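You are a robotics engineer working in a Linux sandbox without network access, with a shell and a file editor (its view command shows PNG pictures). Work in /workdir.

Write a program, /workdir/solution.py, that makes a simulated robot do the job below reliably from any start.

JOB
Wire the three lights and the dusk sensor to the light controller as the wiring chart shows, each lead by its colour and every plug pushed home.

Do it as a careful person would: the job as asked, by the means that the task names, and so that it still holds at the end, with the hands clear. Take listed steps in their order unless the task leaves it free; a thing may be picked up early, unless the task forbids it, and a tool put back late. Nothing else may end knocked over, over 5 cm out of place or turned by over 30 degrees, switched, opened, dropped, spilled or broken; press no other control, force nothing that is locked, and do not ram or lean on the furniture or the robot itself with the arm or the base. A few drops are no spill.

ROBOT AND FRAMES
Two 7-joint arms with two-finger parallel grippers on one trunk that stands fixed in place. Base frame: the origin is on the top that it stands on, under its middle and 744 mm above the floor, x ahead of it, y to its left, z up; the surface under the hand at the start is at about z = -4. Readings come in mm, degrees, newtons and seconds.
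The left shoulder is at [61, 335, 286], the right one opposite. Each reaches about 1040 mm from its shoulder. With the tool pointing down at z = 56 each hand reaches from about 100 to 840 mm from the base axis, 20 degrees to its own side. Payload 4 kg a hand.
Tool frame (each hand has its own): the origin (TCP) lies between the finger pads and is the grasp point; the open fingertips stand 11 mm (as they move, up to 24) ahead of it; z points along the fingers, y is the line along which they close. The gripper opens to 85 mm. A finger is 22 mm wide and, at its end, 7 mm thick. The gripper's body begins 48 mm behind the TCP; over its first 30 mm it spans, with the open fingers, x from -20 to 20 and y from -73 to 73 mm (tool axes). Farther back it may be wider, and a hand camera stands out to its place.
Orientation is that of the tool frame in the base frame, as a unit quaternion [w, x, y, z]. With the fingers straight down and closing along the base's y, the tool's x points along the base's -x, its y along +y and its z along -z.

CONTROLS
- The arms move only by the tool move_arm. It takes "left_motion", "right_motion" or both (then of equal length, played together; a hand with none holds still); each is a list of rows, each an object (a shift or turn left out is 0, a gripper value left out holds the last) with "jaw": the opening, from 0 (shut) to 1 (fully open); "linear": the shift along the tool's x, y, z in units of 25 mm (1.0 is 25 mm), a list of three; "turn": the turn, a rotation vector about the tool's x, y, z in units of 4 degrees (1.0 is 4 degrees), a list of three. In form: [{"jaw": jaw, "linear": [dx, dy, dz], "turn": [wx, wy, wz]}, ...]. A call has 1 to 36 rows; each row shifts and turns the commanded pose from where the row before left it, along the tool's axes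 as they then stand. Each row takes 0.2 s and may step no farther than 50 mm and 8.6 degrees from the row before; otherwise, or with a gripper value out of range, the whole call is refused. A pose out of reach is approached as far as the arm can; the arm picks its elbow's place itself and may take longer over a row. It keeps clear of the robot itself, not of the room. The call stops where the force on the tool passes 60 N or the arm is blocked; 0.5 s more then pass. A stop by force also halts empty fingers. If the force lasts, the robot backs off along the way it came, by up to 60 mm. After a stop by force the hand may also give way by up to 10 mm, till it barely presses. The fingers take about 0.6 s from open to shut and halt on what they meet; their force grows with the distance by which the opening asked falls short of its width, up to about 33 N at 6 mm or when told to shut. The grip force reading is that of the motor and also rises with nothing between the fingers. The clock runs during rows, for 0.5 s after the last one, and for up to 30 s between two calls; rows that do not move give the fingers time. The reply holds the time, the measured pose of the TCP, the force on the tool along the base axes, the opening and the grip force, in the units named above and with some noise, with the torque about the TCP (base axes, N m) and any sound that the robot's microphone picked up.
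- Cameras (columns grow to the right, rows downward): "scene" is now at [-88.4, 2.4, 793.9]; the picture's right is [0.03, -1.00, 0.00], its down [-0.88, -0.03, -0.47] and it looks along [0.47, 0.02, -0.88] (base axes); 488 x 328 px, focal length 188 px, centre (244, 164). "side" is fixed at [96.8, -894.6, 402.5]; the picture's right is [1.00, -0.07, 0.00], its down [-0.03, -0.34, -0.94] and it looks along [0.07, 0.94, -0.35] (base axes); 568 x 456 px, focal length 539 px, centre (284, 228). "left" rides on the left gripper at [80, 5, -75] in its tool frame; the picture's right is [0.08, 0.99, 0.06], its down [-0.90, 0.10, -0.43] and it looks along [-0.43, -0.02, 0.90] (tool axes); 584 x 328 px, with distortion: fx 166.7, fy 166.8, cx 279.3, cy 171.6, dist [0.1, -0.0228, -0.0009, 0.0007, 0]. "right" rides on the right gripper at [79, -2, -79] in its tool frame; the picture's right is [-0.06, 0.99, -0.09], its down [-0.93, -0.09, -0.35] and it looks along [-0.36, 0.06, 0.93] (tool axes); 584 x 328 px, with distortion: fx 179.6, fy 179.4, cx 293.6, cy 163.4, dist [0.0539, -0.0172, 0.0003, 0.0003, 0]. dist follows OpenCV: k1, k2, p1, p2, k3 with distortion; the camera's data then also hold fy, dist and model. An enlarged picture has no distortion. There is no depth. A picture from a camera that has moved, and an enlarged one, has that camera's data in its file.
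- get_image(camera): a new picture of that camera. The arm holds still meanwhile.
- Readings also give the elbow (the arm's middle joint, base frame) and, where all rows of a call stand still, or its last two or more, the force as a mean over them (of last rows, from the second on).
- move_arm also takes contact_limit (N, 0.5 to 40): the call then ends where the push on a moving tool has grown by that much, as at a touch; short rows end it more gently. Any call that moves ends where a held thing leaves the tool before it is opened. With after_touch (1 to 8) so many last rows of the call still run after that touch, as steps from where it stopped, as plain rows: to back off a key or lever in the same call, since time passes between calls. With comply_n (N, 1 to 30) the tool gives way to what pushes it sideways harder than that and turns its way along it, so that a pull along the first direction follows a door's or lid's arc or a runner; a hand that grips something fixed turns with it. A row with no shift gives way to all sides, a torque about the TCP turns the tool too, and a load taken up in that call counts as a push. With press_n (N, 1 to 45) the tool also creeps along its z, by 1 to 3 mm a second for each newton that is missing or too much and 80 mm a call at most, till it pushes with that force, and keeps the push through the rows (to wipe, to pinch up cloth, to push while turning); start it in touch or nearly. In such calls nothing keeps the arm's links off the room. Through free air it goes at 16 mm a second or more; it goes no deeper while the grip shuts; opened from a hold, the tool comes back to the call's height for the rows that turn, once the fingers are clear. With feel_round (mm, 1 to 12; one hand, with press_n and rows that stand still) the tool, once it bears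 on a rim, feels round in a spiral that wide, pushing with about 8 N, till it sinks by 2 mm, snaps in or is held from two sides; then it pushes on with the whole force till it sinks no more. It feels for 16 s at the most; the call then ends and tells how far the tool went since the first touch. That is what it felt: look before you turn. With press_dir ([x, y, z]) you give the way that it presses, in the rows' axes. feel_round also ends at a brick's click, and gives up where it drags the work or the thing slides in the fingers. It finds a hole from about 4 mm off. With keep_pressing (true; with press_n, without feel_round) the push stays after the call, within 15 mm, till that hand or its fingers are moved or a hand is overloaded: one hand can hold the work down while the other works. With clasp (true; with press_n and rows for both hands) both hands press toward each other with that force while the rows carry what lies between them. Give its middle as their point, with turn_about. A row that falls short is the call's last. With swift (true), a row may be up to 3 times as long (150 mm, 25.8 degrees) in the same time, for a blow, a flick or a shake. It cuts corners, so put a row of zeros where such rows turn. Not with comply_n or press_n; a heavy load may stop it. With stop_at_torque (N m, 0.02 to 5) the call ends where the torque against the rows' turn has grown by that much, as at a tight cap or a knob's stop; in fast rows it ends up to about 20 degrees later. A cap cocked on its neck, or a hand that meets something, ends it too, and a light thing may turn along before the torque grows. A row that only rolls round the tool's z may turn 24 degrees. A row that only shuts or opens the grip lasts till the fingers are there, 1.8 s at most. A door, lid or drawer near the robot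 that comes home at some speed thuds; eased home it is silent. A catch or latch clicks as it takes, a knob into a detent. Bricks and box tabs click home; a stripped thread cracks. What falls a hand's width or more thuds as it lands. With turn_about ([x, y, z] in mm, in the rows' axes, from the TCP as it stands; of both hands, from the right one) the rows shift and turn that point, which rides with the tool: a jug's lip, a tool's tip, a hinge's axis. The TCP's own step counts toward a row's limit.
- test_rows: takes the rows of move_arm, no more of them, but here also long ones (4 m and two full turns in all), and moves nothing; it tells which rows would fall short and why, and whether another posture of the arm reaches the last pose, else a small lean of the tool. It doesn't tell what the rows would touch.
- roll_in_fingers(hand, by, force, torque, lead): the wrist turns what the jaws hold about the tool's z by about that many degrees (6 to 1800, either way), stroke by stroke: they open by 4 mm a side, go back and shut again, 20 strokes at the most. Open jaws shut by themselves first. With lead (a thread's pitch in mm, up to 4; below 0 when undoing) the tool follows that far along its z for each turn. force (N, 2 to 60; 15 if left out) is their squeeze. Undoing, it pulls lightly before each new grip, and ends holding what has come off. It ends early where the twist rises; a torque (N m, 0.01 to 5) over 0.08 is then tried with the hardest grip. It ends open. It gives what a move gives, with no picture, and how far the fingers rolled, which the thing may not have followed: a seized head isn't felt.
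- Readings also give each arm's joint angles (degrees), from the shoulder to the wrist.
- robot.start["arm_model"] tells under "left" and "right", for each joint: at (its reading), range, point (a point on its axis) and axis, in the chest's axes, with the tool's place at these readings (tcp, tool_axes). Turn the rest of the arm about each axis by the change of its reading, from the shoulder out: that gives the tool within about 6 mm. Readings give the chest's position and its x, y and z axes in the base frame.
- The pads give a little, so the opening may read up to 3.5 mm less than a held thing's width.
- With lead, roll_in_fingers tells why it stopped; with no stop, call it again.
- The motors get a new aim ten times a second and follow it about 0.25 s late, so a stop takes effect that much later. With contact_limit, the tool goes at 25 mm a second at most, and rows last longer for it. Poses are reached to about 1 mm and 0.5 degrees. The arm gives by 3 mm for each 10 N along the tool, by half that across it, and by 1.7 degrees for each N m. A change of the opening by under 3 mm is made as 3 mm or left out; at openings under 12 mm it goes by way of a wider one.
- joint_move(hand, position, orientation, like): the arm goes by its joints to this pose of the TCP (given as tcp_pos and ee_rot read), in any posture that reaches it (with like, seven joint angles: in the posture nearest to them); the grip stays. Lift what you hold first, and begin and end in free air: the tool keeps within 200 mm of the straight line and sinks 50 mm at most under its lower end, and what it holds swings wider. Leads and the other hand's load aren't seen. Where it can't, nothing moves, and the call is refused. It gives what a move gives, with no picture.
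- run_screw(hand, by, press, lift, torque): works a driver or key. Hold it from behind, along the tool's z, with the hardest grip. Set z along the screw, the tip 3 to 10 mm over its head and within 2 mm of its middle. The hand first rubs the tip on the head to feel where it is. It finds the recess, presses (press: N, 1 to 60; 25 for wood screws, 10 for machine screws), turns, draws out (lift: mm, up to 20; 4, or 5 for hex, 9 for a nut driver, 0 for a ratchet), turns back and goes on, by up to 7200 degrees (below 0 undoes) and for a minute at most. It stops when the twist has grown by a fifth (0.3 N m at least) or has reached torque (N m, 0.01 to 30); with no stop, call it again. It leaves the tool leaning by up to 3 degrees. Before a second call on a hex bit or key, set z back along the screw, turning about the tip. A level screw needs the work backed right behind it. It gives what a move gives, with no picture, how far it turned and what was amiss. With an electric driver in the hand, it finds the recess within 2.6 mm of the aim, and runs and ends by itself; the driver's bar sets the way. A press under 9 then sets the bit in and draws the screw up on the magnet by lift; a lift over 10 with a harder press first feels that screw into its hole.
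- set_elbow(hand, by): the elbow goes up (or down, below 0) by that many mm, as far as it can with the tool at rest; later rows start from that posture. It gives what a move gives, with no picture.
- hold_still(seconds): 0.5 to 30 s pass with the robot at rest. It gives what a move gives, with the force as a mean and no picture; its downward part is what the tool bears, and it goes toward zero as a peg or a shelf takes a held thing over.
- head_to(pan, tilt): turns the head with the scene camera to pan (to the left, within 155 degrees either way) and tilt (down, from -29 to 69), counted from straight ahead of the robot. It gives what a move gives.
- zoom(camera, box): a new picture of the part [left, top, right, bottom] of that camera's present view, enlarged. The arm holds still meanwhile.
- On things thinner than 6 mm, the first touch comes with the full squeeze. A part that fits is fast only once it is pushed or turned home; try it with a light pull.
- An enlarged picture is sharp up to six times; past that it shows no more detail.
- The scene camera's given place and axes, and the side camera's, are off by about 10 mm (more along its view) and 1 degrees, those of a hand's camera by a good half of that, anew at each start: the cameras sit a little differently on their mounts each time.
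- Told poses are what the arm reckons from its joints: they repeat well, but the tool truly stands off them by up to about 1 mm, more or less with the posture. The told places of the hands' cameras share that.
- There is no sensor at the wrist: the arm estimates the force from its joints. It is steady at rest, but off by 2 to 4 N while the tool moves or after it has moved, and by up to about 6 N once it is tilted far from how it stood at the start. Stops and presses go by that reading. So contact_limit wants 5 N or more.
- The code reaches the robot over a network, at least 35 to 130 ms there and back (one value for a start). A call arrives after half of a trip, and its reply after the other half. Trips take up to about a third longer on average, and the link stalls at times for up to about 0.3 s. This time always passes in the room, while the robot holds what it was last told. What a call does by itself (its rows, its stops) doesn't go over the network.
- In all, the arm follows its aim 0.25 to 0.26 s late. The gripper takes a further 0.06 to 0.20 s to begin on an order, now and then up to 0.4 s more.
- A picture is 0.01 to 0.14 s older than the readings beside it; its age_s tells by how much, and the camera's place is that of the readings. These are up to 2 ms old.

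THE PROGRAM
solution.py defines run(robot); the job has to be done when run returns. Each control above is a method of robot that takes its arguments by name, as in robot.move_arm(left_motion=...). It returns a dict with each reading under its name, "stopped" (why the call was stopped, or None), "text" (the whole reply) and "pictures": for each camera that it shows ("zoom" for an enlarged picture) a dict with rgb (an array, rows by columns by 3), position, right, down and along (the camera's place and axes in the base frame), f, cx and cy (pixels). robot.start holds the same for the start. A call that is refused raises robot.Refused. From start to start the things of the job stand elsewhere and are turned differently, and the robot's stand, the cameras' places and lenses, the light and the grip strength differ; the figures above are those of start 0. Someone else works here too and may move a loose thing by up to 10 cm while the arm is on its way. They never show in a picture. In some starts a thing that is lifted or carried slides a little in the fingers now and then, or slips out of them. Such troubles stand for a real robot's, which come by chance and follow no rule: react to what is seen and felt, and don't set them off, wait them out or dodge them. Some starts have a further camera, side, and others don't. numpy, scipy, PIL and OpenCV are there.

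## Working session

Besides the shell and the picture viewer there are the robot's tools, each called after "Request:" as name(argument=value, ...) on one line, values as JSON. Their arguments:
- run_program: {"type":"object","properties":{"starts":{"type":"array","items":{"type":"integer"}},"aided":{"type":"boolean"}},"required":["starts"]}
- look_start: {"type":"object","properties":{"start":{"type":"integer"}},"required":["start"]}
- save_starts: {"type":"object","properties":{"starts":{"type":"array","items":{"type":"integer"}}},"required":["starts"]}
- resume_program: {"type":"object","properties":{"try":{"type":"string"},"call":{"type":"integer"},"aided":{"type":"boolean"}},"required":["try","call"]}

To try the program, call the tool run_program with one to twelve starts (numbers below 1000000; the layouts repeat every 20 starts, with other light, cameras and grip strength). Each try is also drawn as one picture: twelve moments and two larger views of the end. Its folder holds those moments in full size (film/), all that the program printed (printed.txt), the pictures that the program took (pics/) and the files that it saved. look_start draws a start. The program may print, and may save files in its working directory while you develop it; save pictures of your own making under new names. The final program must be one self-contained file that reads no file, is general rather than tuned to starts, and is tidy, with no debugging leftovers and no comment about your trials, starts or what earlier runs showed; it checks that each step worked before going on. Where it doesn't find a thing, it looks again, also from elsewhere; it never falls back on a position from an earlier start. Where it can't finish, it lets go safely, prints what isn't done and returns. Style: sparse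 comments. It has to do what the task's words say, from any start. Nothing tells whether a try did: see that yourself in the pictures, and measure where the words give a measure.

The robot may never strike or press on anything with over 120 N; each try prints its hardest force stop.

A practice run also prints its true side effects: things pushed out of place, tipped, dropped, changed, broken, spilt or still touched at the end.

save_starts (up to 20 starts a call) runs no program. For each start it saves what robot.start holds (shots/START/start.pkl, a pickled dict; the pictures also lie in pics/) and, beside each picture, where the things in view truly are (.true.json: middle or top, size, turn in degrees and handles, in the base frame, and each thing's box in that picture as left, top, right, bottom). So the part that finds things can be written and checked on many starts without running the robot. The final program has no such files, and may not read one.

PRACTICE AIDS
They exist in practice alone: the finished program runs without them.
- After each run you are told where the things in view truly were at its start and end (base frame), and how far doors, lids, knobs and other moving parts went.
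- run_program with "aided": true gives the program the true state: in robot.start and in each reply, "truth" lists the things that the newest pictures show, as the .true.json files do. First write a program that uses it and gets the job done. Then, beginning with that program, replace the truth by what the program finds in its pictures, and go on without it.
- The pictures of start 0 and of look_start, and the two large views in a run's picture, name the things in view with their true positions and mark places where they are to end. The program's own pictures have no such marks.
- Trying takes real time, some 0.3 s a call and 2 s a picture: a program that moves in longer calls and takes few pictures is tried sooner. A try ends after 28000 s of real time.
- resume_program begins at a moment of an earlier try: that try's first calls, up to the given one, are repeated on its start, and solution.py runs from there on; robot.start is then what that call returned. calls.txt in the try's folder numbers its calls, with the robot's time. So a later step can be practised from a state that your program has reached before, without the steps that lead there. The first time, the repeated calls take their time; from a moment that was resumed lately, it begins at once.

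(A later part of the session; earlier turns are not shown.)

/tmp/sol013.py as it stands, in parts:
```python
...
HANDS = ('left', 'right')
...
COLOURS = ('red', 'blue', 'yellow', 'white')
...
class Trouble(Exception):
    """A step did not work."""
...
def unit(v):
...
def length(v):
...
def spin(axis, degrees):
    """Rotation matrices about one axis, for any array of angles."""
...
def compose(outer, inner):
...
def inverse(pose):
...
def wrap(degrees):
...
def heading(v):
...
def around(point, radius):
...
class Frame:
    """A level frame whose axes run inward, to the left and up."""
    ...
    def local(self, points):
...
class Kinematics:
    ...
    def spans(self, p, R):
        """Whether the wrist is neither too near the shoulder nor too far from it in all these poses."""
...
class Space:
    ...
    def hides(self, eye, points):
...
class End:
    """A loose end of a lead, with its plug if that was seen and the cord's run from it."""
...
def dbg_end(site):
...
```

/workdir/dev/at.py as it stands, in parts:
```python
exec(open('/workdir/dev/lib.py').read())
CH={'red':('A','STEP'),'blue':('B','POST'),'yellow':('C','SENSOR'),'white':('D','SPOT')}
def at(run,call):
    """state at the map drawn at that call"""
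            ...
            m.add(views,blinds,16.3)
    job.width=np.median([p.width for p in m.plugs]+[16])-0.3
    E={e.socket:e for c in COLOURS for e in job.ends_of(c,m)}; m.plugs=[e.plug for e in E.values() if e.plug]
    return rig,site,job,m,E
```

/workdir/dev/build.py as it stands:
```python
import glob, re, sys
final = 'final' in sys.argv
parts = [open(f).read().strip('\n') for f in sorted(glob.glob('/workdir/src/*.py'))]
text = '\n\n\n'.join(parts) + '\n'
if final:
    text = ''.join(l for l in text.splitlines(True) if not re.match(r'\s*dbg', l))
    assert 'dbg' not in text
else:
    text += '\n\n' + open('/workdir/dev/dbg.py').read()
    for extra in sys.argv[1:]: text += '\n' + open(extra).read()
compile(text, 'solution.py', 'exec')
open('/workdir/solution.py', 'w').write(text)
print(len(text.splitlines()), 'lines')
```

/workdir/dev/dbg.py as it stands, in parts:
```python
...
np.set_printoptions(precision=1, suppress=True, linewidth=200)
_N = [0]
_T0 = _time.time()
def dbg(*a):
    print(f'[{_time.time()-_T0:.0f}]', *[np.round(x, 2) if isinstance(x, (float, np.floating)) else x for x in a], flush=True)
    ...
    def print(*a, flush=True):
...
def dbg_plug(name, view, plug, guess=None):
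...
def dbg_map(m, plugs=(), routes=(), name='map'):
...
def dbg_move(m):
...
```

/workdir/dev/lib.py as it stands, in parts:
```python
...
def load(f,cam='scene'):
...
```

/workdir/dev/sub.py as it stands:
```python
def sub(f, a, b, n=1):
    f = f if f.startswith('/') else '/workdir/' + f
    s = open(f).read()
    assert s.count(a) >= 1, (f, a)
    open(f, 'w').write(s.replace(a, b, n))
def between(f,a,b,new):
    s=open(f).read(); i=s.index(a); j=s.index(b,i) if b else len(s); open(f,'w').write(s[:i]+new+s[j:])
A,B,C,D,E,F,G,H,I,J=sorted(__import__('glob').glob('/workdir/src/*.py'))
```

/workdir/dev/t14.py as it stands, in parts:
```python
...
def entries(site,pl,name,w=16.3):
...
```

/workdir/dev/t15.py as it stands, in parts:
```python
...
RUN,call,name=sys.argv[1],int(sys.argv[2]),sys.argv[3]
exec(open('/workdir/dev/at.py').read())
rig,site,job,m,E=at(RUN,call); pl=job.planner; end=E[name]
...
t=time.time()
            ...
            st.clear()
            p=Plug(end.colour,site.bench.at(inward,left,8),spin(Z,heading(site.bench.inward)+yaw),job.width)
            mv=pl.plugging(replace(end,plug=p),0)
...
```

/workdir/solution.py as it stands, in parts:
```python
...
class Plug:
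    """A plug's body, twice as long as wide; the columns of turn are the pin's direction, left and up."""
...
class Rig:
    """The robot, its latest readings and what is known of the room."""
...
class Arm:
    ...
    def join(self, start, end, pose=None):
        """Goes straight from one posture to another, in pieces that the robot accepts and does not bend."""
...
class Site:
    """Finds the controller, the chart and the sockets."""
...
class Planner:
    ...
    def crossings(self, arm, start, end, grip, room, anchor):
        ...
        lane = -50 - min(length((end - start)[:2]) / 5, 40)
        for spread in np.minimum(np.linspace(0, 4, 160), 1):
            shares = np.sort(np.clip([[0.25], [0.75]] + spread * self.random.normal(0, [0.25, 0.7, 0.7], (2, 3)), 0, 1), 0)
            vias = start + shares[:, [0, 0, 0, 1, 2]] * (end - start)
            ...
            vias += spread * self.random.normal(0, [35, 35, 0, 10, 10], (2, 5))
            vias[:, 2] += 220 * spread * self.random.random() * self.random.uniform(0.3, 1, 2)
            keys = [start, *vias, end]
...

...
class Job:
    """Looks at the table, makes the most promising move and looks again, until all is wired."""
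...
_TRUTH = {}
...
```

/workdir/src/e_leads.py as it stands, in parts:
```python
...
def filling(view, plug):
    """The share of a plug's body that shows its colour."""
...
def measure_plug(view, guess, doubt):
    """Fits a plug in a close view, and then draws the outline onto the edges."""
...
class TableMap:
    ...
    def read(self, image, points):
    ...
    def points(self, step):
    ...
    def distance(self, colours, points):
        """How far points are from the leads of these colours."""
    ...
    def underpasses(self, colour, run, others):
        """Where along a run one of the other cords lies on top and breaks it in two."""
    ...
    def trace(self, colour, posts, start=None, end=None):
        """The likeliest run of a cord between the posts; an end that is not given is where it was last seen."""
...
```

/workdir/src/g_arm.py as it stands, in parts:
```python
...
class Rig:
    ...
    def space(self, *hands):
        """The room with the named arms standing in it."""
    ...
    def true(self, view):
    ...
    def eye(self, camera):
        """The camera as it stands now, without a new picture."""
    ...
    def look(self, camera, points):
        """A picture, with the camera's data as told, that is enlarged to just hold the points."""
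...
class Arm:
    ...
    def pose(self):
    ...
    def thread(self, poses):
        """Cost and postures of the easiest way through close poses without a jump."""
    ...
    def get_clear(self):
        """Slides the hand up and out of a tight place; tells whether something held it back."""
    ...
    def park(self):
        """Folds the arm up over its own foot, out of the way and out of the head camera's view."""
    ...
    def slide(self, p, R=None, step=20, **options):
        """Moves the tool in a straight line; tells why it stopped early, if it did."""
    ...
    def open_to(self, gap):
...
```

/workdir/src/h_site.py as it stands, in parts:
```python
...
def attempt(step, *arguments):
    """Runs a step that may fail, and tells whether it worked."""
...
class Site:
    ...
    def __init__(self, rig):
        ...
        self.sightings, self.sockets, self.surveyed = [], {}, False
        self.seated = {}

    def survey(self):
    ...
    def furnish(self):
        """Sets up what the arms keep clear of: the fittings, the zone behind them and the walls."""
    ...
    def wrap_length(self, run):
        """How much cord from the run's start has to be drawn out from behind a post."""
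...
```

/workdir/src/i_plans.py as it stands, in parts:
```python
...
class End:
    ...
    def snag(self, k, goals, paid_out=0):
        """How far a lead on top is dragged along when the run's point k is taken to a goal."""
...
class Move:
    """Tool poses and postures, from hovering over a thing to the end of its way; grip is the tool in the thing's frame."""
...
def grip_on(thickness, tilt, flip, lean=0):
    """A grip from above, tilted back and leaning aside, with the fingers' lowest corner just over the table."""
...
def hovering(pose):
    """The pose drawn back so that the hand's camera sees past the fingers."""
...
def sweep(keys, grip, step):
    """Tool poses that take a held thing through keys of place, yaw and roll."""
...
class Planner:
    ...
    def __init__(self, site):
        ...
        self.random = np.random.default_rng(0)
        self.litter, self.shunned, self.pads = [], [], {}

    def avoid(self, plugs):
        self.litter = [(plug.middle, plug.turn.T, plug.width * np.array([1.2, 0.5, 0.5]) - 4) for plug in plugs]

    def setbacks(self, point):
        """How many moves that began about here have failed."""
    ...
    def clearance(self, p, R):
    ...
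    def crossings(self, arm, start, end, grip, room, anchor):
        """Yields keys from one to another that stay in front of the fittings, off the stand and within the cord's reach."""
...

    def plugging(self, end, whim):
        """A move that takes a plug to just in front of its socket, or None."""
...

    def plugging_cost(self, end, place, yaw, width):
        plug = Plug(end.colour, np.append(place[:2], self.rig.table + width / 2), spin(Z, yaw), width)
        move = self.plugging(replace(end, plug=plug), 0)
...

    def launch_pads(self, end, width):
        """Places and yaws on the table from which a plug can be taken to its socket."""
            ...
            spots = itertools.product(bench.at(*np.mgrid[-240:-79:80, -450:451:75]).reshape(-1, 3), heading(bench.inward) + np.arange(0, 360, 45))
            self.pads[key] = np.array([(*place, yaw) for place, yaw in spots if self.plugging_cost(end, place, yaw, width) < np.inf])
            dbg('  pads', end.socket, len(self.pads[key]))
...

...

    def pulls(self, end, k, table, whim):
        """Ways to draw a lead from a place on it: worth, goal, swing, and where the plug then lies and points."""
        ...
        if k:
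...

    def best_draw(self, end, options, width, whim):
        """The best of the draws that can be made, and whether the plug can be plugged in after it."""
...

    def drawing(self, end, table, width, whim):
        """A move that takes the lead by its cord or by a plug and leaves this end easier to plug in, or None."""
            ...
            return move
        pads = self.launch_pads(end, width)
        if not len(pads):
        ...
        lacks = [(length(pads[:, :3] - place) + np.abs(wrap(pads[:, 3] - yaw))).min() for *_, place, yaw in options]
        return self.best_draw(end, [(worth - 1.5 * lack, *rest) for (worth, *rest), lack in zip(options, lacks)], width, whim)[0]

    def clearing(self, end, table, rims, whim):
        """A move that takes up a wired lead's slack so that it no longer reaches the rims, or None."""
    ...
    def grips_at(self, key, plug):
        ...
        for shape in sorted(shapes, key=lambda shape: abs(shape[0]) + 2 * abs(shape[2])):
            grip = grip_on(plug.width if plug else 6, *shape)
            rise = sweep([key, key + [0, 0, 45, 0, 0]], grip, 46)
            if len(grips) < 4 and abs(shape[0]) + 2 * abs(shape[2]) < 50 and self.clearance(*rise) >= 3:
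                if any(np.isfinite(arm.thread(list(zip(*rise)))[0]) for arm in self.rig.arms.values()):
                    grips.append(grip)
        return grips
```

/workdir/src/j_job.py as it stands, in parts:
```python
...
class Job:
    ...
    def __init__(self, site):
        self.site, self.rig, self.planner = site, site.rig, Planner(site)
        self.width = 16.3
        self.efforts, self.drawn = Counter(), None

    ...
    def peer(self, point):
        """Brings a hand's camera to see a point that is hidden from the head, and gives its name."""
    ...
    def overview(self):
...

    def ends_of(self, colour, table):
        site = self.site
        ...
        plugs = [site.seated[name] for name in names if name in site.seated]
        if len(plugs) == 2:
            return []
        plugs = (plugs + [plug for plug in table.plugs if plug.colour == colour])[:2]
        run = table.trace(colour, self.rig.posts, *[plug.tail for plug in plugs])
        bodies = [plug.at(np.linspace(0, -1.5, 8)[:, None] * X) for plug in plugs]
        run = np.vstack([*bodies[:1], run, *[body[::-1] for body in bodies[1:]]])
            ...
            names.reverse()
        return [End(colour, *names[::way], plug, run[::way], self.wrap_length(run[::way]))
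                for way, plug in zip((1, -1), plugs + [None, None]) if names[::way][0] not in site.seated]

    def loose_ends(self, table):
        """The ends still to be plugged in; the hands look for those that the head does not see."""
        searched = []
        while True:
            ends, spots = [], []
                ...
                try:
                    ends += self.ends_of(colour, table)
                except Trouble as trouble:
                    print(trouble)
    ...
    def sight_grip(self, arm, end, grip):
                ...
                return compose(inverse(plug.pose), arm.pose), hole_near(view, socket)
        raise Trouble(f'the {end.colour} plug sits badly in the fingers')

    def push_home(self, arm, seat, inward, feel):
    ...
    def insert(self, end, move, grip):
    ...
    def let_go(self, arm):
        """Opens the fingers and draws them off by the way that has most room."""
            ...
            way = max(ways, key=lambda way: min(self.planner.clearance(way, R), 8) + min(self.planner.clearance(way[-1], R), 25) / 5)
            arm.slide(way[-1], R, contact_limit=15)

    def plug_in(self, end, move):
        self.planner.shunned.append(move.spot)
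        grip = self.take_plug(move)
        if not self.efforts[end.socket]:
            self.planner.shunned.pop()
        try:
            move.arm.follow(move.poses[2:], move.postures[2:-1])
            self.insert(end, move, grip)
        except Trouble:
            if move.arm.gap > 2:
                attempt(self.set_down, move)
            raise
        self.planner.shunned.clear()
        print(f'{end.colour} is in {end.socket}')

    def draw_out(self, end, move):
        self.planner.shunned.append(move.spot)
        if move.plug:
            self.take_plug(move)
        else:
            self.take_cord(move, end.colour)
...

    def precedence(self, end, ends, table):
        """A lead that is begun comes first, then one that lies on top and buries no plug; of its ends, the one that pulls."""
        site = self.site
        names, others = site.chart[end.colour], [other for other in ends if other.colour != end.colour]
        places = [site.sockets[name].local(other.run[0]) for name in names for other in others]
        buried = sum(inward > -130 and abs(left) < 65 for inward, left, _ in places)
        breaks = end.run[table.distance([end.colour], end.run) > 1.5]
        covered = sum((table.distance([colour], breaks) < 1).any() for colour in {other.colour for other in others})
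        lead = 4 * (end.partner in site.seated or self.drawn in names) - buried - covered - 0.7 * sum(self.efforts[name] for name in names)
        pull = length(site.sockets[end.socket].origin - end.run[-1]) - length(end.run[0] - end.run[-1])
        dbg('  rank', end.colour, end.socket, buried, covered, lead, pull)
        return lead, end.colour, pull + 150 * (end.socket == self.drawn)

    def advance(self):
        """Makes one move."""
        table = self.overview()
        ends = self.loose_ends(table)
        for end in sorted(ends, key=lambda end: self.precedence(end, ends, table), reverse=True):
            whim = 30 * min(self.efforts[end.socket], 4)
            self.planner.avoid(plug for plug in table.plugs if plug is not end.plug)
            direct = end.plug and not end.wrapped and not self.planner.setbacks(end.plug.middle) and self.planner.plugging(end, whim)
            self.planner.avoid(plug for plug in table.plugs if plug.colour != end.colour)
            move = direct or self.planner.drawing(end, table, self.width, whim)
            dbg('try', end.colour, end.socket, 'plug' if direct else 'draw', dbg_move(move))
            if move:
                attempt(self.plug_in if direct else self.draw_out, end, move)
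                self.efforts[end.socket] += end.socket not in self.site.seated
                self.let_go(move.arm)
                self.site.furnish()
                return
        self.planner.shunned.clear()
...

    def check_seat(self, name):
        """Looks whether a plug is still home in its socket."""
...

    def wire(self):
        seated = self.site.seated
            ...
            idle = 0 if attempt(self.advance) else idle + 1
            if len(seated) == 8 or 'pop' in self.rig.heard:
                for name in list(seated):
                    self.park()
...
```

```bash
cd /workdir && python3 - <<'EOF'
import sys; sys.path.insert(0,'/workdir/dev')
from sub import *
sub(J,"""        if len(plugs) == 2:
            return []
""","")
sub(J,"""        return [End(colour, *names[::way], plug, run[::way], self.wrap_length(run[::way]))
                for way, plug in zip((1, -1), plugs + [None, None]) if names[::way][0] not in site.seated]
""","""        wired = {plug.colour for plug in site.seated.values()} - {colour}
        return [End(colour, *names[::way], plug, run[::way], table.underpasses(colour, run[::way], wired), site.wrap_length(run[::way]))
                for way, plug in zip((1, -1), plugs + [None, None])]
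""")
sub(J,"""        searched = []
        while True:""","""        searched, empty = [], set(self.site.sockets) - set(self.site.seated)
        while True:""")
sub(J,"""                    ends += self.ends_of(colour, table)
""","""                    if empty & set(self.site.chart[colour]):
                        ends += [end for end in self.ends_of(colour, table) if end.socket in empty]
""")
sub(J,"""        raise Trouble(f'the {end.colour} plug sits badly in the fingers')
""","""        if self.rig.room.hides(view.position, guess.at([(-1.6, 0, 0), (0, -0.7, 0), (0, 0.7, 0), (1.2, 0, 0)])).any():
            return compose(inverse(guess.pose), arm.pose), socket.origin
        raise Trouble(f'the {end.colour} plug sits badly in the fingers')
""")
sub(J,"""            arm.slide(way[-1], R, contact_limit=15)
""","""            arm.slide(way[-1], R, contact_limit=15)
        for twist in (25, -25, 50, -50):
            if not any(arm.get_clear() for _ in range(4) if arm.pose[0][2] < self.rig.table + 270):
                return
            self.shake_off(arm, twist)

    def shake_off(self, arm, twist):
        \"\"\"Gives slack to a loop that has caught on the fingers, so that it drops off.\"\"\"
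        p, R = arm.pose
        dbg('shake', p, arm.force)
        toward = unit(unit(arm.force) - 0.2 * Z)
        for far in (160, 120, 80, 40):
            low = p + far * toward
            low[2] = max(low[2], self.rig.table + 45)
            if min(self.planner.clearance(np.linspace(p, low, 8), R), self.planner.clearance(low, R @ spin(Z, twist))) > 12:
                arm.slide(low, contact_limit=12)
                arm.open_to(48)
                arm.slide(arm.aim[0], R @ spin(Z, twist), contact_limit=9)
                arm.open_to(self.width)
                arm.slide(arm.aim[0], R, contact_limit=9)
                return
""")
between(J,"    def precedence(","    def advance(",'''    def precedence(self, end, ends, table):
        """A lead that is begun comes first, then one that needs room, lies on top and buries no plug; of its ends, the one that pulls."""
        site = self.site
        names, others = site.chart[end.colour], [other for other in ends if other.colour != end.colour]
        buried = 0
        for other in others:
            plug, far, home = np.array([site.sockets[name].local(np.array([*other.run[[0, -1]], site.sockets[other.socket].origin]))
                                        for name in names]).transpose(1, 2, 0)
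            buried += ((plug[0] > -130) & (np.abs(plug[1]) < 65) | (plug[1] * far[1] < 0) & (plug[1] * home[1] < 0)).any()
        covered = len(table.underpasses(end.colour, end.run, {other.colour for other in others}))
        lead = (6 * (end.partner in site.seated or self.drawn in names) + 3 * (end.wrapped > 0) - buried - min(covered, 2)
                - 0.7 * sum(self.efforts[name] for name in names))
        pull = length(site.sockets[end.socket].origin - end.run[-1]) - length(end.run[0] - end.run[-1])
        dbg('  rank', end.colour, end.socket, buried, covered, lead, pull)
        return lead, end.colour, (-pull if end.wrapped else pull) + 150 * (end.socket == self.drawn)

    def next_move(self, end, table):
        """What to do about an end: the step and its move, which is None if there is none."""
        planner, efforts = self.planner, self.efforts[end.socket]
        whim = 30 * min(efforts, 4)
        planner.avoid(plug for plug in table.plugs if plug is not end.plug)
        direct = end.plug and not end.wrapped and not planner.setbacks(end.plug.middle) and planner.plugging(end, whim)
        dbg('  snag', end.socket, end.snag(0, self.site.sockets[end.socket].at(-35)), bool(direct))
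        if direct and end.snag(0, self.site.sockets[end.socket].at(-35)) < 40 + 15 * efforts ** 2:
            return self.plug_in, direct
        planner.avoid(plug for plug in table.plugs if plug.colour != end.colour)
        draw = planner.drawing(end, table, self.width, whim)
        return (self.draw_out, draw) if draw else (self.plug_in, direct)

''')
between(J,"            whim = 30 * min(self.efforts[end.socket], 4)\n","                self.efforts[end.socket] +=",'''            step, move = self.next_move(end, table)
            dbg('try', end.colour, end.socket, 'plug' if step == self.plug_in else 'draw', dbg_move(move))
            if move:
                attempt(step, end, move)
''')
between(J,"    def check_seat(","    def wire(",'''    def looks_home(self, home, camera):
        view = self.rig.true(self.rig.look(camera, around(home.middle, 45)))
        plug = measure_plug(view, home, (1.5, 0.7, 0.2, 2, 0.5, 0.5, 0.2))
        dbg_plug('seat', view, plug, home)
        return plug.score > 0.4 and filling(view, plug) > 0.5 and (home.middle - plug.middle) @ home.pin < 3.5

    def check_seat(self, name):
        """Looks whether a plug is still home in its socket, from near by if the head leaves a doubt."""
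        rig, home = self.rig, self.site.seated[name]
        hidden = rig.space(*HANDS).hides(rig.eye('scene').position, np.array([home.middle, home.tail]) + 13 * Z).any()
        if (hidden or not self.looks_home(home, 'scene')) and not self.looks_home(home, self.peer(home.middle + 13 * Z)):
            del self.site.seated[name]
            self.site.furnish()
            raise Trouble(f'the plug in {name} is not home')

    def strays(self, table):
        """The wired leads that lie against the robot's stand."""
        stand, searched, strays = self.rig.stand, [], []
        for colour in COLOURS:
            run = self.ends_of(colour, table)[0].run
            for spot in sorted(run[(stand.distance(run) < 25) | (stand.distance(run) < 70) & ~table.read(table.seen, run)], key=stand.distance):
                if all(length(spot - other) > 110 for other in searched):
                    searched.append(spot)
                    attempt(self.search, table, spot)
            end = self.ends_of(colour, table)[0]
            dbg('  stray', colour, stand.distance(run).min(), stand.distance(end.run).min())
            if stand.distance(end.run).min() < 8:
                strays.append(end)
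        self.park()
        dbg_map(table, [], [self.ends_of(colour, table)[0].run for colour in COLOURS])
        return strays

    def tidy(self):
        """Lays the wired leads clear of the robot."""
        for tries in range(8):
            table = self.overview()
            strays = self.strays(table)
            if not strays:
                return
            points, table.plugs = table.points(8), []
            rims = points[np.abs(self.rig.stand.distance(points) - 5) < 4]
            self.planner.avoid([])
            end = strays[tries % len(strays)]
            if move := self.planner.clearing(end, table, rims, 15 * tries):
                attempt(self.draw_out, end, move)
                self.let_go(move.arm)
        raise Trouble('a lead may still lie against the robot')

''')
sub(J,"""            if len(seated) == 8 or 'pop' in self.rig.heard:
""","""            if len(seated) == 8:
                attempt(self.tidy)
            if len(seated) == 8 or 'pop' in self.rig.heard:
""")
sub('dev/at.py',"for e in job.ends_of(c,m)}","for e in job.ends_of(c,m) if e.socket not in site.seated}")
sub('dev/dbg.py',"_N = [0]\n","_N = [0]\nnp.seterr(over='ignore')\n")
EOF
python3 dev/build.py; cat > dev/t16.py <<'EOF'
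import sys
ARGS=sys.argv[1:]
exec(open('/workdir/dev/at.py').read())
_d=dbg
def dbg(*a):
    if a[0].strip() not in ('rank',): print('   ',*[np.round(x,1) if isinstance(x,float) else x for x in a])
for x in ARGS:
    r,c,*nm=x.split(':')
    rig,site,job,m,E=at(r if '_' in r else '016_start'+r,int(c)); ends=list(E.values()); t=time.time()
    order=sorted(ends,key=lambda e:job.precedence(e,ends,m),reverse=True)
    print(x,[(e.socket,round(float(job.precedence(e,ends,m)[0]))) for e in order])
    for e in ([E[nm[0]]] if nm else order):
        step,mv=job.next_move(e,m)
        print('  ',e.socket,'covers',site.bench.local(e.run[e.covers])[:,:2].round().tolist(),step.__name__,dbg_move(mv),int(time.time()-t),'s',flush=True)
        if mv: break
EOF
python3 dev/t16.py 227:191:SENSOR 227:528:B 233:404:C 235:548:B 221:346:A 221:379:A > /tmp/1.txt 2>&1 & python3 dev/t16.py 221:892 229:676:POST 237:105 225:72 229:543:STEP > /tmp/2.txt 2>&1; wait; cat /tmp/[12].txt
```

```text
2136 lines
227:191:SENSOR [('STEP', -1), ('A', -1), ('SENSOR', -2), ('C', -2), ('POST', -3), ('B', -3)]
      snag SENSOR 0.0 True
   SENSOR covers [] plug_in r t14 l0 r-40 c101 n12 h77 0 s
227:528:B [('B', 5), ('SENSOR', -1), ('C', -1)]
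      snag B 22.6 False
    draw blue B at 123 C [-220.  -12.] > [-112.  -35.] swing -55 worth -131 to [-227.  -82.] then 91 snag 0 r t0F l6 r-0 c72 n9 h69 2
   B covers [[-195.0, 81.0], [-149.0, 222.0]] draw_out r t0F l6 r-0 c72 n9 h69 2 s
233:404:C [('C', 5), ('POST', -1), ('B', -1)]
      snag C 217.4 False
    draw yellow C at 327 C [-151. -102.] > [ -85. -415.] swing 0 worth -34 to [-151.  -94.] then 54 snag 0 l t0 l-6 r0 c51 n12 h66 1
   C covers [[-205.0, 135.0], [-173.0, 12.0]] draw_out l t0 l-6 r0 c51 n12 h66 1 s
235:548:B [('B', 3), ('SENSOR', -1), ('C', -1)]
      snag B 212.0 True
    draw blue B at 66 C [-210.  -81.] > [-101.  -73.] swing -48 worth -63 to [-158. -107.] then 64 snag 1 r t0 l6 r-0 c45 n9 h71 1
   B covers [[-219.0, -122.0], [-200.0, -21.0], [-179.0, 72.0], [-140.0, 201.0]] draw_out r t0 l6 r-0 c45 n9 h71 1 s
221:346:A [('A', -1), ('STEP', -1), ('SPOT', -2), ('D', -2)]
      snag A 0.0 False
    draw red A at 0 P [ -34. -121.] > [-115.  -46.] swing 0 worth 42 to [-115.  -46.] then 64 snag 0 r t0 l24 r0 c41 n8 h72 2
   A covers [[-109.0, 300.0]] draw_out r t0 l24 r0 c41 n8 h72 1 s
221:379:A [('A', -1), ('STEP', -1), ('SPOT', -3), ('D', -3)]
      snag A 137.7 True
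    draw red A at 100 C [-79.   9.] > [-100.   65.] swing 34 worth -22 to [-110.  -34.] then 64 snag 0 r t0 l-6 r0 c63 n8 h68 1
   A covers [[-115.0, -71.0], [-98.0, 303.0]] draw_out r t0 l-6 r0 c63 n8 h68 1 s
221:892 [('STEP', 6)]
      snag STEP 48.1 False
    draw red STEP at 0 P [-239.  460.] > [-278.  505.] swing -90 worth -3 to [-278.  505.] then 88 snag 0 l t0 l0 r0 c36 n11 h67 7
   STEP covers [[-182.0, 282.0], [-160.0, 102.0], [-134.0, 72.0], [-89.0, 59.0]] draw_out l t0 l0 r0 c36 n11 h67 3 s
229:676:POST [('POST', 0), ('B', 0)]
      snag POST 0.0 False
    draw blue POST at 77 C [-176.   78.] > [-80.  23.] swing 32 worth -111 to [-138.   75.] then 300 snag 0 r t0 l0 r0 c24 n8 h70 1
      pads POST 11
    draw blue POST at 0 P [-213.  142.] > [-140.  225.] swing 0 worth -607 to [-140.  225.] then 300 snag 0 r t30 l0 r0 c32 n8 h72 1
   POST covers [[-201.0, 125.0], [-164.0, 21.0]] draw_out r t30 l0 r0 c32 n8 h72 108 s
237:105 [('B', -1), ('POST', -1), ('STEP', -2), ('A', -2), ('SENSOR', -5), ('C', -5), ('SPOT', -5), ('D', -5)]
      snag B 0.0 False
    draw blue B at 553 P [-131.   96.] > [-92. 333.] swing 50 worth -468 to [-266. -189.] then 300 snag 0 r t-15 l0 r0 c45 n11 h72 1
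   B covers [] draw_out r t-15 l0 r0 c45 n11 h72 5 s
225:72 [('B', 0), ('POST', 0), ('SPOT', -2), ('D', -2), ('STEP', -3), ('A', -3), ('SENSOR', -4), ('C', -4)]
      snag B 0.0 False
    draw blue B at 445 C [-370.  135.] > [-131.  157.] swing -14 worth -471 to [-332. -150.] then 139 snag 0 r t0 l0 r0 c30 n11 h65 4
   B covers [] draw_out r t0 l0 r0 c30 n11 h65 3 s
229:543:STEP [('STEP', 6), ('POST', -2), ('B', -2)]
      snag STEP 0.0 False
    draw red STEP at 412 C [-161.   93.] > [-119.  135.] swing 13 worth -232 to [-126.  336.] then 300 snag 0 r t0 l0 r0 c32 n7 h70 1
      pads STEP 109
    draw red STEP at 412 C [-161.   93.] > [-103.  109.] swing 0 worth -337 to [-129.  324.] then 300 snag 0 r t0 l0 r0 c29 n7 h70 1
   STEP covers [] draw_out r t0 l0 r0 c29 n7 h70 62 s
```

```bash
cd /workdir && python3 - <<'EOF'
import sys,re; sys.path.insert(0,'/workdir/dev')
from sub import *
s=open(J).read().replace("        self.width = 16.3\n","").replace("self.width","self.site.width").replace("planner.drawing(end, table, self.site.width, whim)","planner.drawing(end, table, whim)"); open(J,'w').write(s)
sub(H,"        self.seated = {}\n","        self.seated, self.width = {}, 16.3\n")
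s=open(I).read()
for a,b in [("place, yaw, width)","place, yaw)"),("launch_pads(self, end, width)","launch_pads(self, end)"),("launch_pads(end, width)","launch_pads(end)"),("options, width, whim)","options, whim)"),("table, width, whim)","table, whim)"),("lacks)], width, whim)","lacks)], whim)"),
  ("self.rig.table + width / 2), spin(Z, yaw), width)","self.rig.table + self.site.width / 2), spin(Z, yaw), self.site.width)"),("grip_on(plug.width if plug","grip_on(self.site.width if plug")]:
    assert a in s,a; s=s.replace(a,b)
open(I,'w').write(s)
sub(I,"self.litter, self.shunned, self.pads = [], [], {}","self.litter, self.shunned, self.pads, self.known = [], [], {}, {}")
sub(I,"""- 4) for plug in plugs]
""","""- 4) for plug in plugs]
        self.known = {}
""")
between(I,"    def plugging(self, end, whim):","    def plugging_cost(",'''    def entries(self, name, grip, lean):
        """The ways into a socket with a grip, the plug being rolled about its pin: roll, room, arm and keys."""
        socket, width = self.site.sockets[name], self.site.width
        for roll in range(-65, 66, 5):
            seat, gate = (np.array([*socket.at(-back), heading(socket.inward), roll - lean]) for back in (width, 1.6 * width + 9))
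            over = gate + [*spin(socket.inward, roll) @ (32 * Z), 0, 0]
            way = sweep([over, gate, seat, over], grip, 20)
            arms = [arm for arm in self.rig.arms.values() if arm.kin.spans(*way)]
            if arms and (room := self.clearance(*way)) > 0.5:
                yield from ((roll, room, arm, [over, gate, seat]) for arm in arms)

    def suits(self, arm, keys, grip):
        """Whether an arm has postures for a short way."""
        way = arm.hand, np.array(keys).tobytes(), grip[1].tobytes()
        if way not in self.known:
            self.known[way] = np.isfinite(arm.thread(list(zip(*sweep(keys, grip, 46))))[0])
        return self.known[way]

    def plugging(self, end, whim):
        """A move that takes a plug to just in front of its socket, or None."""
        plug, socket, partner = end.plug, self.site.sockets[end.socket], self.site.seated.get(end.partner)
        # The plug is turned the way that leaves the cord in an open loop.
        outward = heading(socket.inward) + 90 * np.sign(-socket.local(self.site.sockets[end.partner].origin)[1])
        first = np.array([*plug.middle, outward + wrap(heading(plug.pin) - outward), 0])
        lifted = first + [0, 0, 45, 0, 0]
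        options = []
        for tilt, flip, lean in itertools.product(range(0, 41, 5), (0, 180), (0, -8, 8)):
            grip, shape = grip_on(self.site.width, tilt, flip, lean), (end.socket, tilt, flip, lean)
            rise = sweep([first, lifted], grip, 46)
            arms = [arm for arm in self.rig.arms.values() if arm.kin.spans(*rise) and arm.kin.spans(*hovering(rise))]
            if arms and (below := min(self.clearance(*rise), self.clearance(*hovering(rise)))) > 2:
                if shape not in self.known:
                    self.known[shape] = list(self.entries(end.socket, grip, lean))
                for roll, room, arm, entry in self.known[shape]:
                    penalty = abs(tilt - 22) + flip / 6 + 0.6 * abs(roll) + 5 * abs(lean) + 12 * max(5 - room, 5 - below, 0)
                    options += [(penalty + whim * self.random.random(), arm, flip, grip, min(room, below), entry)] * (arm in arms)
        best, tries = None, Counter()
        for penalty, arm, flip, grip, room, entry in sorted(options, key=lambda option: option[0]):
            kind = arm.hand, flip, entry[0][4] // 20
            if tries.total() > 20 or best and best.cost < penalty + 25 + 10 * tries.total():
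                break
            if tries[kind] < 4 and self.suits(arm, [first, lifted], grip) and self.suits(arm, entry, grip):
                tries[kind] += 1
                for keys in itertools.islice(self.crossings(arm, lifted, entry[0], grip, min(room - 0.1, 8), partner and partner.tail), 3):
                    poses = list(zip(*sweep([first, *keys, *entry[1:]], grip, 46)))
                    poses.insert(0, hovering(poses[0]))
                    cost, postures = arm.thread(poses)
                    if cost + penalty < (best.cost if best else np.inf):
                        best = Move(arm, grip, poses[:-1], cost + penalty, postures[:-1], plug)
                        break
        return best

''')
between(I,"            rise = sweep([key, key + [0, 0, 45, 0, 0]], grip, 46)\n","        return grips",'''            rise = [key, key + [0, 0, 45, 0, 0]]
            if len(grips) < 4 and abs(shape[0]) + 2 * abs(shape[2]) < 50 and self.clearance(*sweep(rise, grip, 46)) >= 3:
                grips += [grip] * any(self.suits(arm, rise, grip) for arm in self.rig.arms.values())
''')
sub(J,"""        wired = {plug.colour for plug in site.seated.values()} - {colour}
        return [End(colour, *names[::way], plug, run[::way], table.underpasses(colour, run[::way], wired), site.wrap_length(run[::way]))
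""","""        return [End(colour, *names[::way], plug, run[::way], self.covers(colour, run[::way], table), site.wrap_length(run[::way]))
""")
sub(J,"    def ends_of(",'''    def covers(self, colour, run, table):
        """Where a run passes under the cords and plugs that are plugged in."""
        wired = [plug for plug in self.site.seated.values() if plug.colour != colour]
        covers = [table.underpasses(colour, run, {plug.colour for plug in wired})]
        for plug in wired:
            inward, left, _ = Frame(plug.middle, plug.pin).local(run).T
            covers.append(np.flatnonzero((inward[1:] > -60) & (left[1:] * left[:-1] < 0)))
        return np.concatenate(covers)

    def ends_of(''')
sub('dev/at.py',"job.width=","site.width=")
sub('dev/t15.py',"job.width","site.width")
EOF
python3 dev/build.py; (python3 dev/t15.py 016_start227 693 SENSOR > /tmp/1.txt; python3 dev/t15.py 016_start221 1040 STEP > /tmp/3.txt) & python3 dev/t15.py 016_start229 970 POST > /tmp/2.txt;  python3 dev/t15.py 016_start229 543 STEP > /tmp/4.txt; wait; cat /tmp/[1-4].txt
```

```text
2158 lines
SENSOR       450    350    250    150     50    -50   -150   -250   -350   -450
    -80 ttlclc .cl.lc tt..c. rtRlcc r.RR.c RrRRRr RRRRRR ..RRRr ...... .t....
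   -150 tclccc tclccc ctlclc rt.lll RrRrrR RtRRRR RRRRRR RtRRRR ...... ......
   -240 ccllcc cclclc ccclcc ...ccc Rt...R ...... Rt...R RtRRRR ..tRR. ......
34.974772930145264 [[-312.0, -86.0], [128.0, -578.0], [-136.0, -372.0]]
POST       450    350    250    150     50    -50   -150   -250   -350   -450
    -80 l..LLl ....Lc ...... cc.... .cc..c ..lL.. cccLLc cclLLc .ccc.c ...LLc
   -150 ...lLl ....lc ...... cc.... ccc..c cllc.c ccLcLc cctcLc cc.lLc c...Lc
   -240 ...LLc ...ll. ...... .c.... cc.... ...... cc.... c.ccLc ....cc ......
48.81997799873352 [[-233.0, 246.0], [-269.0, -413.0], [-311.0, -80.0]]
STEP       450    350    250    150     50    -50   -150   -250   -350   -450
    -80 ...L.c ...LL. .rr.L. rRR... ..Rr.. ..RR.. RRRRRR RccRRR ...R.R R..cLR
   -150 ...L.c .r.LLc rr..L. RR...r RRR.rR RRRRRR RR.RRR R...RR c.ctRR ....Lr
   -240 c.lL.c ...LLc r...Lc ...... RRt... RRRR.R ....R. c..... c.c.RR ...tr.
45.06248188018799 [[-273.0, 129.0], [-205.0, -528.0], [-299.0, -205.0]]
STEP       450    350    250    150     50    -50   -150   -250   -350   -450
    -80 .R...L .R..c. .R.... RRR... .RRR.R ..RR.. R.LRRR R..RRR ...L.r RR..rR
   -150 .....L r...cL R..... RRR..R RRRRRR RR.RRR RltRRR R..lRR R..tRR Rr..tR
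   -240 ...c.l ....c. ...... RRR... RRRR.R ...... R..... l.ltRR ....Rl ......
36.16858434677124 [[-233.0, 246.0], [-269.0, -413.0], [-311.0, -80.0]]
```

```bash
cd /workdir && python3 - <<'EOF'
import sys,re; sys.path.insert(0,'/workdir/dev')
from sub import *
sub(I,"vias[:, 2] += 220 * spread * self.random.random() * self.random.uniform(0.3, 1, 2)","vias[:, 2] += rise * self.random.random() * self.random.uniform(0.5, 1, 2)")
sub(I,"for spread in np.minimum(np.linspace(0, 4, 160), 1):\n","for rise in np.linspace(0, 1, 200) ** 0.6 * 400:\n            spread = min(rise / 140, 1)\n")
EOF
python3 dev/build.py; python3 dev/t15.py 016_start229 970 POST > /tmp/2.txt & python3 dev/t16.py 229:676:POST 229:94 221:86 227:74 235:66 > /tmp/1.txt; wait; cat /tmp/[12].txt
cat > dev/rs.py <<'EOF'
# build a solution.py that resumes with the state saved in a try: rs.py TRY CALL BODYFILE
import sys,base64,zlib
R,CALL,BODY=sys.argv[1],int(sys.argv[2]),sys.argv[3]
exec(open('/workdir/dev/lib.py').read())
os.system('python3 /workdir/dev/build.py')
raw=pickle.load(open(glob.glob(f'/workdir/runs/{R}/*site.pkl')[0],'rb'))
st=raw[5]
for p in st['pictures'].values(): p['rgb']=np.zeros_like(p['rgb'])
f=[f for f in sorted(glob.glob(f'/workdir/runs/{R}/*views.pkl')) if int(os.path.basename(f)[1:5])<=CALL][-1]
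v=pickle.load(open(f,'rb')); v[5]['rgb']=np.zeros_like(v[5]['rgb'])
blob=base64.b64encode(zlib.compress(pickle.dumps([raw[0],raw[1],raw[2],st,v[2],v[3],v[5]])))
open('/workdir/solution.py','a').write(f'''
def _back(t):
    if isinstance(t,list): return [_back(x) for x in t]
    if isinstance(t,dict):
        d={{k:_back(x) for k,x in t.items() if k!='_cls'}}
        return globals()[t['_cls']](**d) if '_cls' in t else d
    return t
def run(robot):
    import base64,zlib,types
    bench,sockets,errors,st,seated,table,head=_back(_pickle.loads(zlib.decompress(base64.b64decode({blob!r}))))
    rig=Rig(types.SimpleNamespace(start=st)); rig.robot=robot; rig.errors=errors; rig.head=head; rig.table=bench.origin[2]=table
    _TRUTH['saved']=1
    rig.call('hold_still',seconds=0.5)
    for a in rig.arms.values(): a.aim=a.pose
    site=Site(rig); site.bench=bench; site.sockets=sockets; site.surveyed=True; site.seated=seated
    site.chart={{'red':('A','STEP'),'blue':('B','POST'),'yellow':('C','SENSOR'),'white':('D','SPOT')}}
    if seated: site.width=list(seated.values())[-1].width
    def seat(*names):
        for c,ns in site.chart.items():
            for n in ns:
                if n in names and n not in seated: s=sockets[n]; seated[n]=Plug(c,s.at(-site.width),spin(Z,heading(s.inward)),site.width)
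        site.furnish()
    site.furnish(); job=Job(site)
'''+''.join('    '+l for l in open(BODY)))
EOF
cat > /tmp/b.py <<'EOF'
arm=min(rig.arms.values(),key=lambda a:a.pose[0][2])
o=job.shake_off
def sh(a,t):
    rig.call('get_image',camera=a.hand); o(a,t); rig.call('get_image',camera=a.hand)
job.shake_off=sh
job.let_go(arm); rig.call('get_image',camera=arm.hand); dbg(arm.pose[0],arm.force)
EOF
python3 dev/rs.py 016_start227 545 /tmp/b.py
```

```text
2159 lines
229:676:POST [('POST', 0), ('B', 0)]
      snag POST 0.0 False
    draw blue POST at 77 C [-176.   78.] > [-80.  23.] swing 32 worth -31 to [-138.   75.] then 167 snag 0 r t0 l0 r0 c24 n8 h70 1
   POST covers [[-201.0, 125.0], [-164.0, 21.0]] draw_out r t0 l0 r0 c24 n8 h70 12 s
229:94 [('SPOT', -2), ('D', -2), ('SENSOR', -3), ('C', -3), ('A', -4), ('STEP', -4), ('POST', -4), ('B', -4)]
      snag SPOT 0.0 True
   SPOT covers [] plug_in l t20 l0 r0 c32 n12 h91 1 s
221:86 [('A', -2), ('STEP', -2), ('SENSOR', -3), ('C', -3), ('SPOT', -3), ('D', -3), ('POST', -4), ('B', -4)]
      snag A 0.0 False
    draw red A at 0 P [ -34. -120.] > [-131.  -70.] swing 0 worth 47 to [-131.  -70.] then 65 snag 0 r t0 l24 r0 c25 n8 h73 1
   A covers [] draw_out r t0 l24 r0 c25 n8 h73 1 s
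227:74 [('STEP', -2), ('A', -2), ('SPOT', -3), ('D', -3), ('SENSOR', -4), ('C', -4), ('POST', -4), ('B', -4)]
      snag STEP 0.0 True
   STEP covers [] plug_in l t20 l0 r-5 c39 n11 h89 0 s
235:66 [('A', -2), ('STEP', -2), ('SENSOR', -3), ('C', -3), ('SPOT', -3), ('D', -3), ('B', -3), ('POST', -3)]
      snag A 0.0 True
   A covers [] plug_in r t20 l8 r2 c138 n11 h90 0 s
POST       450    350    250    150     50    -50   -150   -250   -350   -450
    -80 l..LLL ....Lt ...... ll.... .Ll..t ..lL.. lLLLLt tlLLLt .lLL.t ...LLt
   -150 ...lLL ....ll ...... ll.... LLl..c llLl.t tLLLLt tLlLLt tl.lLt t...Lt
   -240 ...LLl ...ll. ...... .t.... lL.... ...... tt.... t.lLLt ....Lc ......
89.09283590316772 [[-233.0, 246.0], [-269.0, -413.0], [-311.0, -80.0]]
2159 lines
```

Request:
resume_program(try="016_start227", call=545)

```text
start 227: the program ran to its end; ended at 849 s after 13 calls; force stops 0; side effects: none; picture: runs/020_start227/film.png
truly, at the start (base frame, mm): red lead middle [308.0, 286.0, 0.0]; red plug middle [518.0, 452.0, 5.0], turned -106.0 degrees; red plug middle [82.0, 159.0, 5.0], turned 92.0 degrees; blue lead middle [244.0, 355.0, -1.0]; blue plug middle [325.0, 589.0, 5.0], turned -113.0 degrees; blue plug middle [27.0, 232.0, 5.0], turned -135.0 degrees; yellow lead middle [333.0, 380.0, -1.0]; yellow plug middle [466.0, 614.0, 5.0], turned -104.0 degrees; yellow plug middle [143.0, 189.0, 5.0], turned -161.0 degrees; white lead middle [303.0, 215.0, -1.0]; white plug middle [484.0, 403.0, 5.0], turned -139.0 degrees; white plug middle [113.0, 54.0, 5.0], turned -140.0 degrees; wiring chart middle [466.0, -28.0, 135.0], turned -136.0 degrees
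truly, at the end (base frame, mm): red lead middle [416.0, 429.0, 22.0]; red plug middle [471.0, 348.0, 38.0], turned -134.0 degrees; red plug middle [392.0, 259.0, 38.0], turned -135.0 degrees; blue lead middle [435.0, 471.0, 8.0]; blue plug middle [551.0, 436.0, 38.0], turned 83.0 degrees; blue plug middle [226.0, 341.0, 5.0], turned 148.0 degrees; yellow lead middle [593.0, 664.0, -1.0]; yellow plug middle [513.0, 859.0, 5.0], turned -61.0 degrees; yellow plug middle [440.0, 502.0, 5.0], turned 112.0 degrees; white lead middle [194.0, 209.0, 17.0]; white plug middle [283.0, 137.0, 38.0], turned -132.0 degrees; white plug middle [204.0, 49.0, 38.0], turned -132.0 degrees
```

```bash
cd /workdir && cut -c1-130 runs/020_start227/log.txt; python3 dev/rs.py 016_start235 584 /tmp/b.py
```

```text
[2 829s]   > move_arm stopped in row 3 (left hand): the force on the tool changed by as much as was asked; the commanded pose now 
[3 829s] shake [488.2 505.2 129.9] [-1.3 -3.2 -2.9]
[13 849s] [442.2 489.5 269.6] [ 1.2 -0.4 -0.3]
2159 lines
```

Request:
resume_program(try="016_start235", call=584)

```text
start 235: the program ran to its end; ended at 922 s after 6 calls; force stops 0; side effects: none; picture: runs/021_start235/film.png
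truly, at the start (base frame, mm): red lead middle [397.0, 320.0, 2.0]; red plug middle [564.0, 524.0, 6.0], turned -134.0 degrees; red plug middle [233.0, 111.0, 6.0], turned -98.0 degrees; blue lead middle [135.0, 173.0, 1.0]; blue plug middle [316.0, 351.0, 6.0], turned -163.0 degrees; blue plug middle [-104.0, 87.0, 6.0], turned -149.0 degrees; yellow lead middle [284.0, 244.0, 2.0]; yellow plug middle [446.0, 455.0, 6.0], turned -56.0 degrees; yellow plug middle [69.0, 83.0, 6.0], turned 170.0 degrees; white lead middle [337.0, 252.0, 1.0]; white plug middle [533.0, 442.0, 6.0], turned -133.0 degrees; white plug middle [141.0, 63.0, 6.0], turned -130.0 degrees; wiring chart middle [463.0, -40.0, 132.0], turned -141.0 degrees
truly, at the end (base frame, mm): red lead middle [330.0, 348.0, 27.0]; red plug middle [483.0, 304.0, 38.0], turned 138.0 degrees; red plug middle [395.0, 216.0, 37.0], turned 44.0 degrees; blue lead middle [372.0, 356.0, 14.0]; blue plug middle [569.0, 387.0, 37.0], turned -132.0 degrees; blue plug middle [357.0, 181.0, 38.0], turned -124.0 degrees; yellow lead middle [53.0, 258.0, 2.0]; yellow plug middle [307.0, 312.0, 6.0], turned 164.0 degrees; yellow plug middle [-31.0, 156.0, 9.0], turned 77.0 degrees; white lead middle [236.0, 192.0, 34.0]; white plug middle [287.0, 111.0, 36.0], turned -136.0 degrees; white plug middle [198.0, 24.0, 37.0], turned 41.0 degrees; wiring chart middle [463.0, -40.0, 132.0], turned -141.0 degrees
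```

```bash
cd /workdir && cut -c1-130 runs/021_start235/log.txt; python3 dev/mont.py 4 0.6 $(ls -v runs/020_start227/pics/*left.png | tail -3) $(ls -v runs/021_start235/pics/*right.png | tail -5)
```

```text
[6 922s] [322.9 175.2 333.2] [-0.4 -3.8 -3.9]
```

View /workdir/dev/m.png

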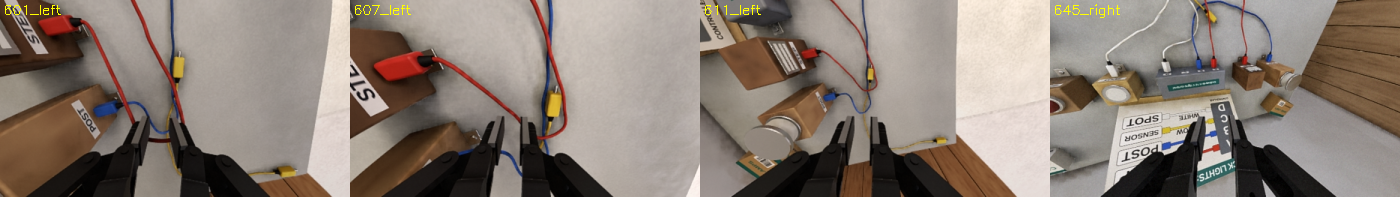

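```bash
cd /workdir && cat > /tmp/c.py <<'EOF'
seat(*sockets)
attempt(job.tidy)
job.park(); dbg_end(site)
EOF
python3 dev/rs.py 016_start231 781 /tmp/c.py
```

```text
2159 lines
```

Request:
resume_program(try="016_start231", call=781)

```text
start 231: the program ran to its end; ended at 1094 s after 17 calls; force stops 0; side effects: dl white lead is still touched; picture: runs/022_start231/film.png
truly, at the start (base frame, mm): red lead middle [272.0, -59.0, -5.0]; red plug middle [228.0, 204.0, 0.0], turned -68.0 degrees; red plug middle [290.0, -323.0, 0.0], turned 118.0 degrees; blue lead middle [123.0, -304.0, -5.0]; blue plug middle [67.0, -42.0, 0.0], turned -97.0 degrees; blue plug middle [163.0, -568.0, 0.0], turned -55.0 degrees; yellow lead middle [164.0, -108.0, -5.0]; yellow plug middle [123.0, 134.0, 0.0], turned -75.0 degrees; yellow plug middle [163.0, -374.0, 0.0], turned -94.0 degrees; white lead middle [180.0, -184.0, -5.0]; white plug middle [201.0, 79.0, 0.0], turned -100.0 degrees; white plug middle [212.0, -450.0, 0.0], turned -69.0 degrees; wiring chart middle [543.0, -114.0, 117.0], turned -87.0 degrees; tie carton middle [638.0, -666.0, 57.0], turned 157.0 degrees
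truly, at the end (base frame, mm): red lead middle [173.0, 21.0, 7.0]; red plug middle [284.0, 34.0, 31.0], turned 38.0 degrees; red plug middle [298.0, -88.0, 32.0], turned -28.0 degrees; blue lead middle [114.0, -140.0, -4.0]; blue plug middle [261.0, -8.0, 0.0], turned -97.0 degrees; blue plug middle [122.0, -381.0, 0.0], turned -92.0 degrees; yellow lead middle [201.0, -343.0, 5.0]; yellow plug middle [309.0, -191.0, 31.0], turned 62.0 degrees; yellow plug middle [341.0, -483.0, 31.0], turned 98.0 degrees; white lead middle [184.0, -295.0, 8.0]; white plug middle [315.0, -242.0, 31.0], turned -80.0 degrees; white plug middle [328.0, -364.0, 31.0], turned 98.0 degrees
SEATED 8 calls 17
```

```bash
cd /workdir; bash dev/log.sh 022_start231; python3 dev/mont.py 2 0.7 runs/022_start231/*map.jpg
```

```text
[11] stray red 70.54 70.54
[11] stray blue 178.44 178.44
[15] stray yellow 18.57 20.37
[15] stray white 176.54 176.54
```

View /workdir/dev/m.png

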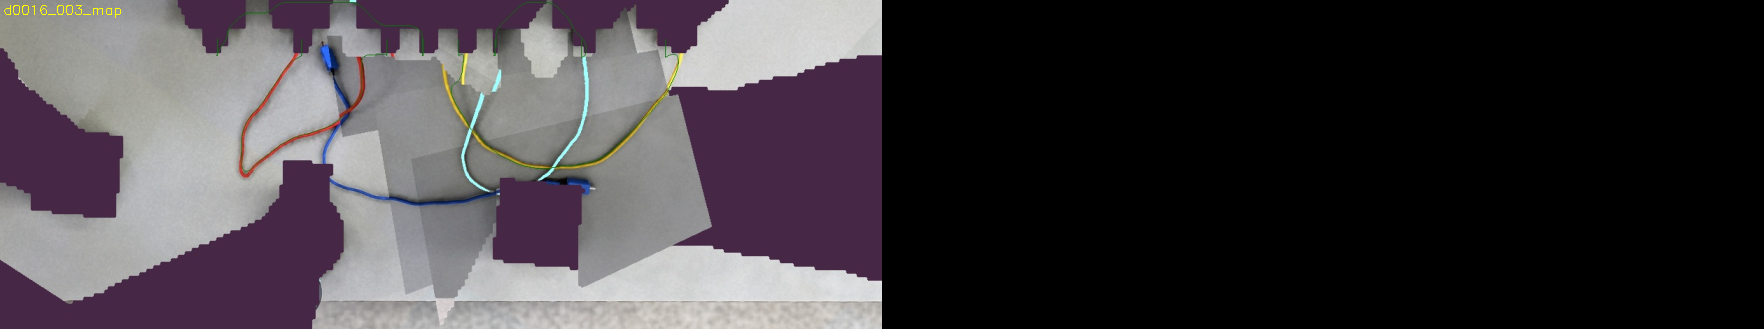

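```bash
cd /workdir && python3 - <<'EOF'
import sys,re; sys.path.insert(0,'/workdir/dev')
from sub import *
sub(J,"""        plugs = (plugs + [plug for plug in table.plugs if plug.colour == colour])[:2]
        run = table.trace(colour, self.rig.posts, *[plug.tail for plug in plugs])
""","""        # The trace of a wired lead must not cut across between its plugs.
        barrier = [(plugs[0].middle + plugs[1].middle) / 2 + step * plugs[0].pin for step in (-25, 25)] if len(plugs) == 2 else []
        plugs = (plugs + [plug for plug in table.plugs if plug.colour == colour])[:2]
        run = table.trace(colour, np.vstack([self.rig.posts, *barrier]), *[plug.tail for plug in plugs])
""")
EOF
python3 dev/rs.py 016_start231 781 /tmp/c.py
```

```text
2161 lines
```

Request:
resume_program(try="016_start231", call=781)

```text
start 231: the program ran to its end; ended at 1158 s after 55 calls; force stops 0; side effects: dl blue lead is still touched; picture: runs/023_start231/film.png
truly, at the start (base frame, mm): red lead middle [272.0, -59.0, -5.0]; red plug middle [228.0, 204.0, 0.0], turned -68.0 degrees; red plug middle [290.0, -323.0, 0.0], turned 118.0 degrees; blue lead middle [123.0, -304.0, -5.0]; blue plug middle [67.0, -42.0, 0.0], turned -97.0 degrees; blue plug middle [163.0, -568.0, 0.0], turned -55.0 degrees; yellow lead middle [164.0, -108.0, -5.0]; yellow plug middle [123.0, 134.0, 0.0], turned -75.0 degrees; yellow plug middle [163.0, -374.0, 0.0], turned -94.0 degrees; white lead middle [180.0, -184.0, -5.0]; white plug middle [201.0, 79.0, 0.0], turned -100.0 degrees; white plug middle [212.0, -450.0, 0.0], turned -69.0 degrees; wiring chart middle [543.0, -114.0, 117.0], turned -87.0 degrees; tie carton middle [638.0, -666.0, 57.0], turned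 157.0 degrees
truly, at the end (base frame, mm): red lead middle [173.0, 21.0, 7.0]; red plug middle [284.0, 34.0, 31.0], turned 38.0 degrees; red plug middle [298.0, -88.0, 32.0], turned -28.0 degrees; blue lead middle [108.0, -143.0, -5.0]; blue plug middle [261.0, -8.0, 0.0], turned -96.0 degrees; blue plug middle [120.0, -380.0, 0.0], turned -57.0 degrees; yellow lead middle [201.0, -343.0, 4.0]; yellow plug middle [309.0, -191.0, 31.0], turned 60.0 degrees; yellow plug middle [341.0, -483.0, 31.0], turned 98.0 degrees; white lead middle [210.0, -247.0, 9.0]; white plug middle [314.0, -241.0, 31.0], turned -84.0 degrees; white plug middle [328.0, -364.0, 31.0], turned 97.0 degrees
SEATED 8 calls 55
```

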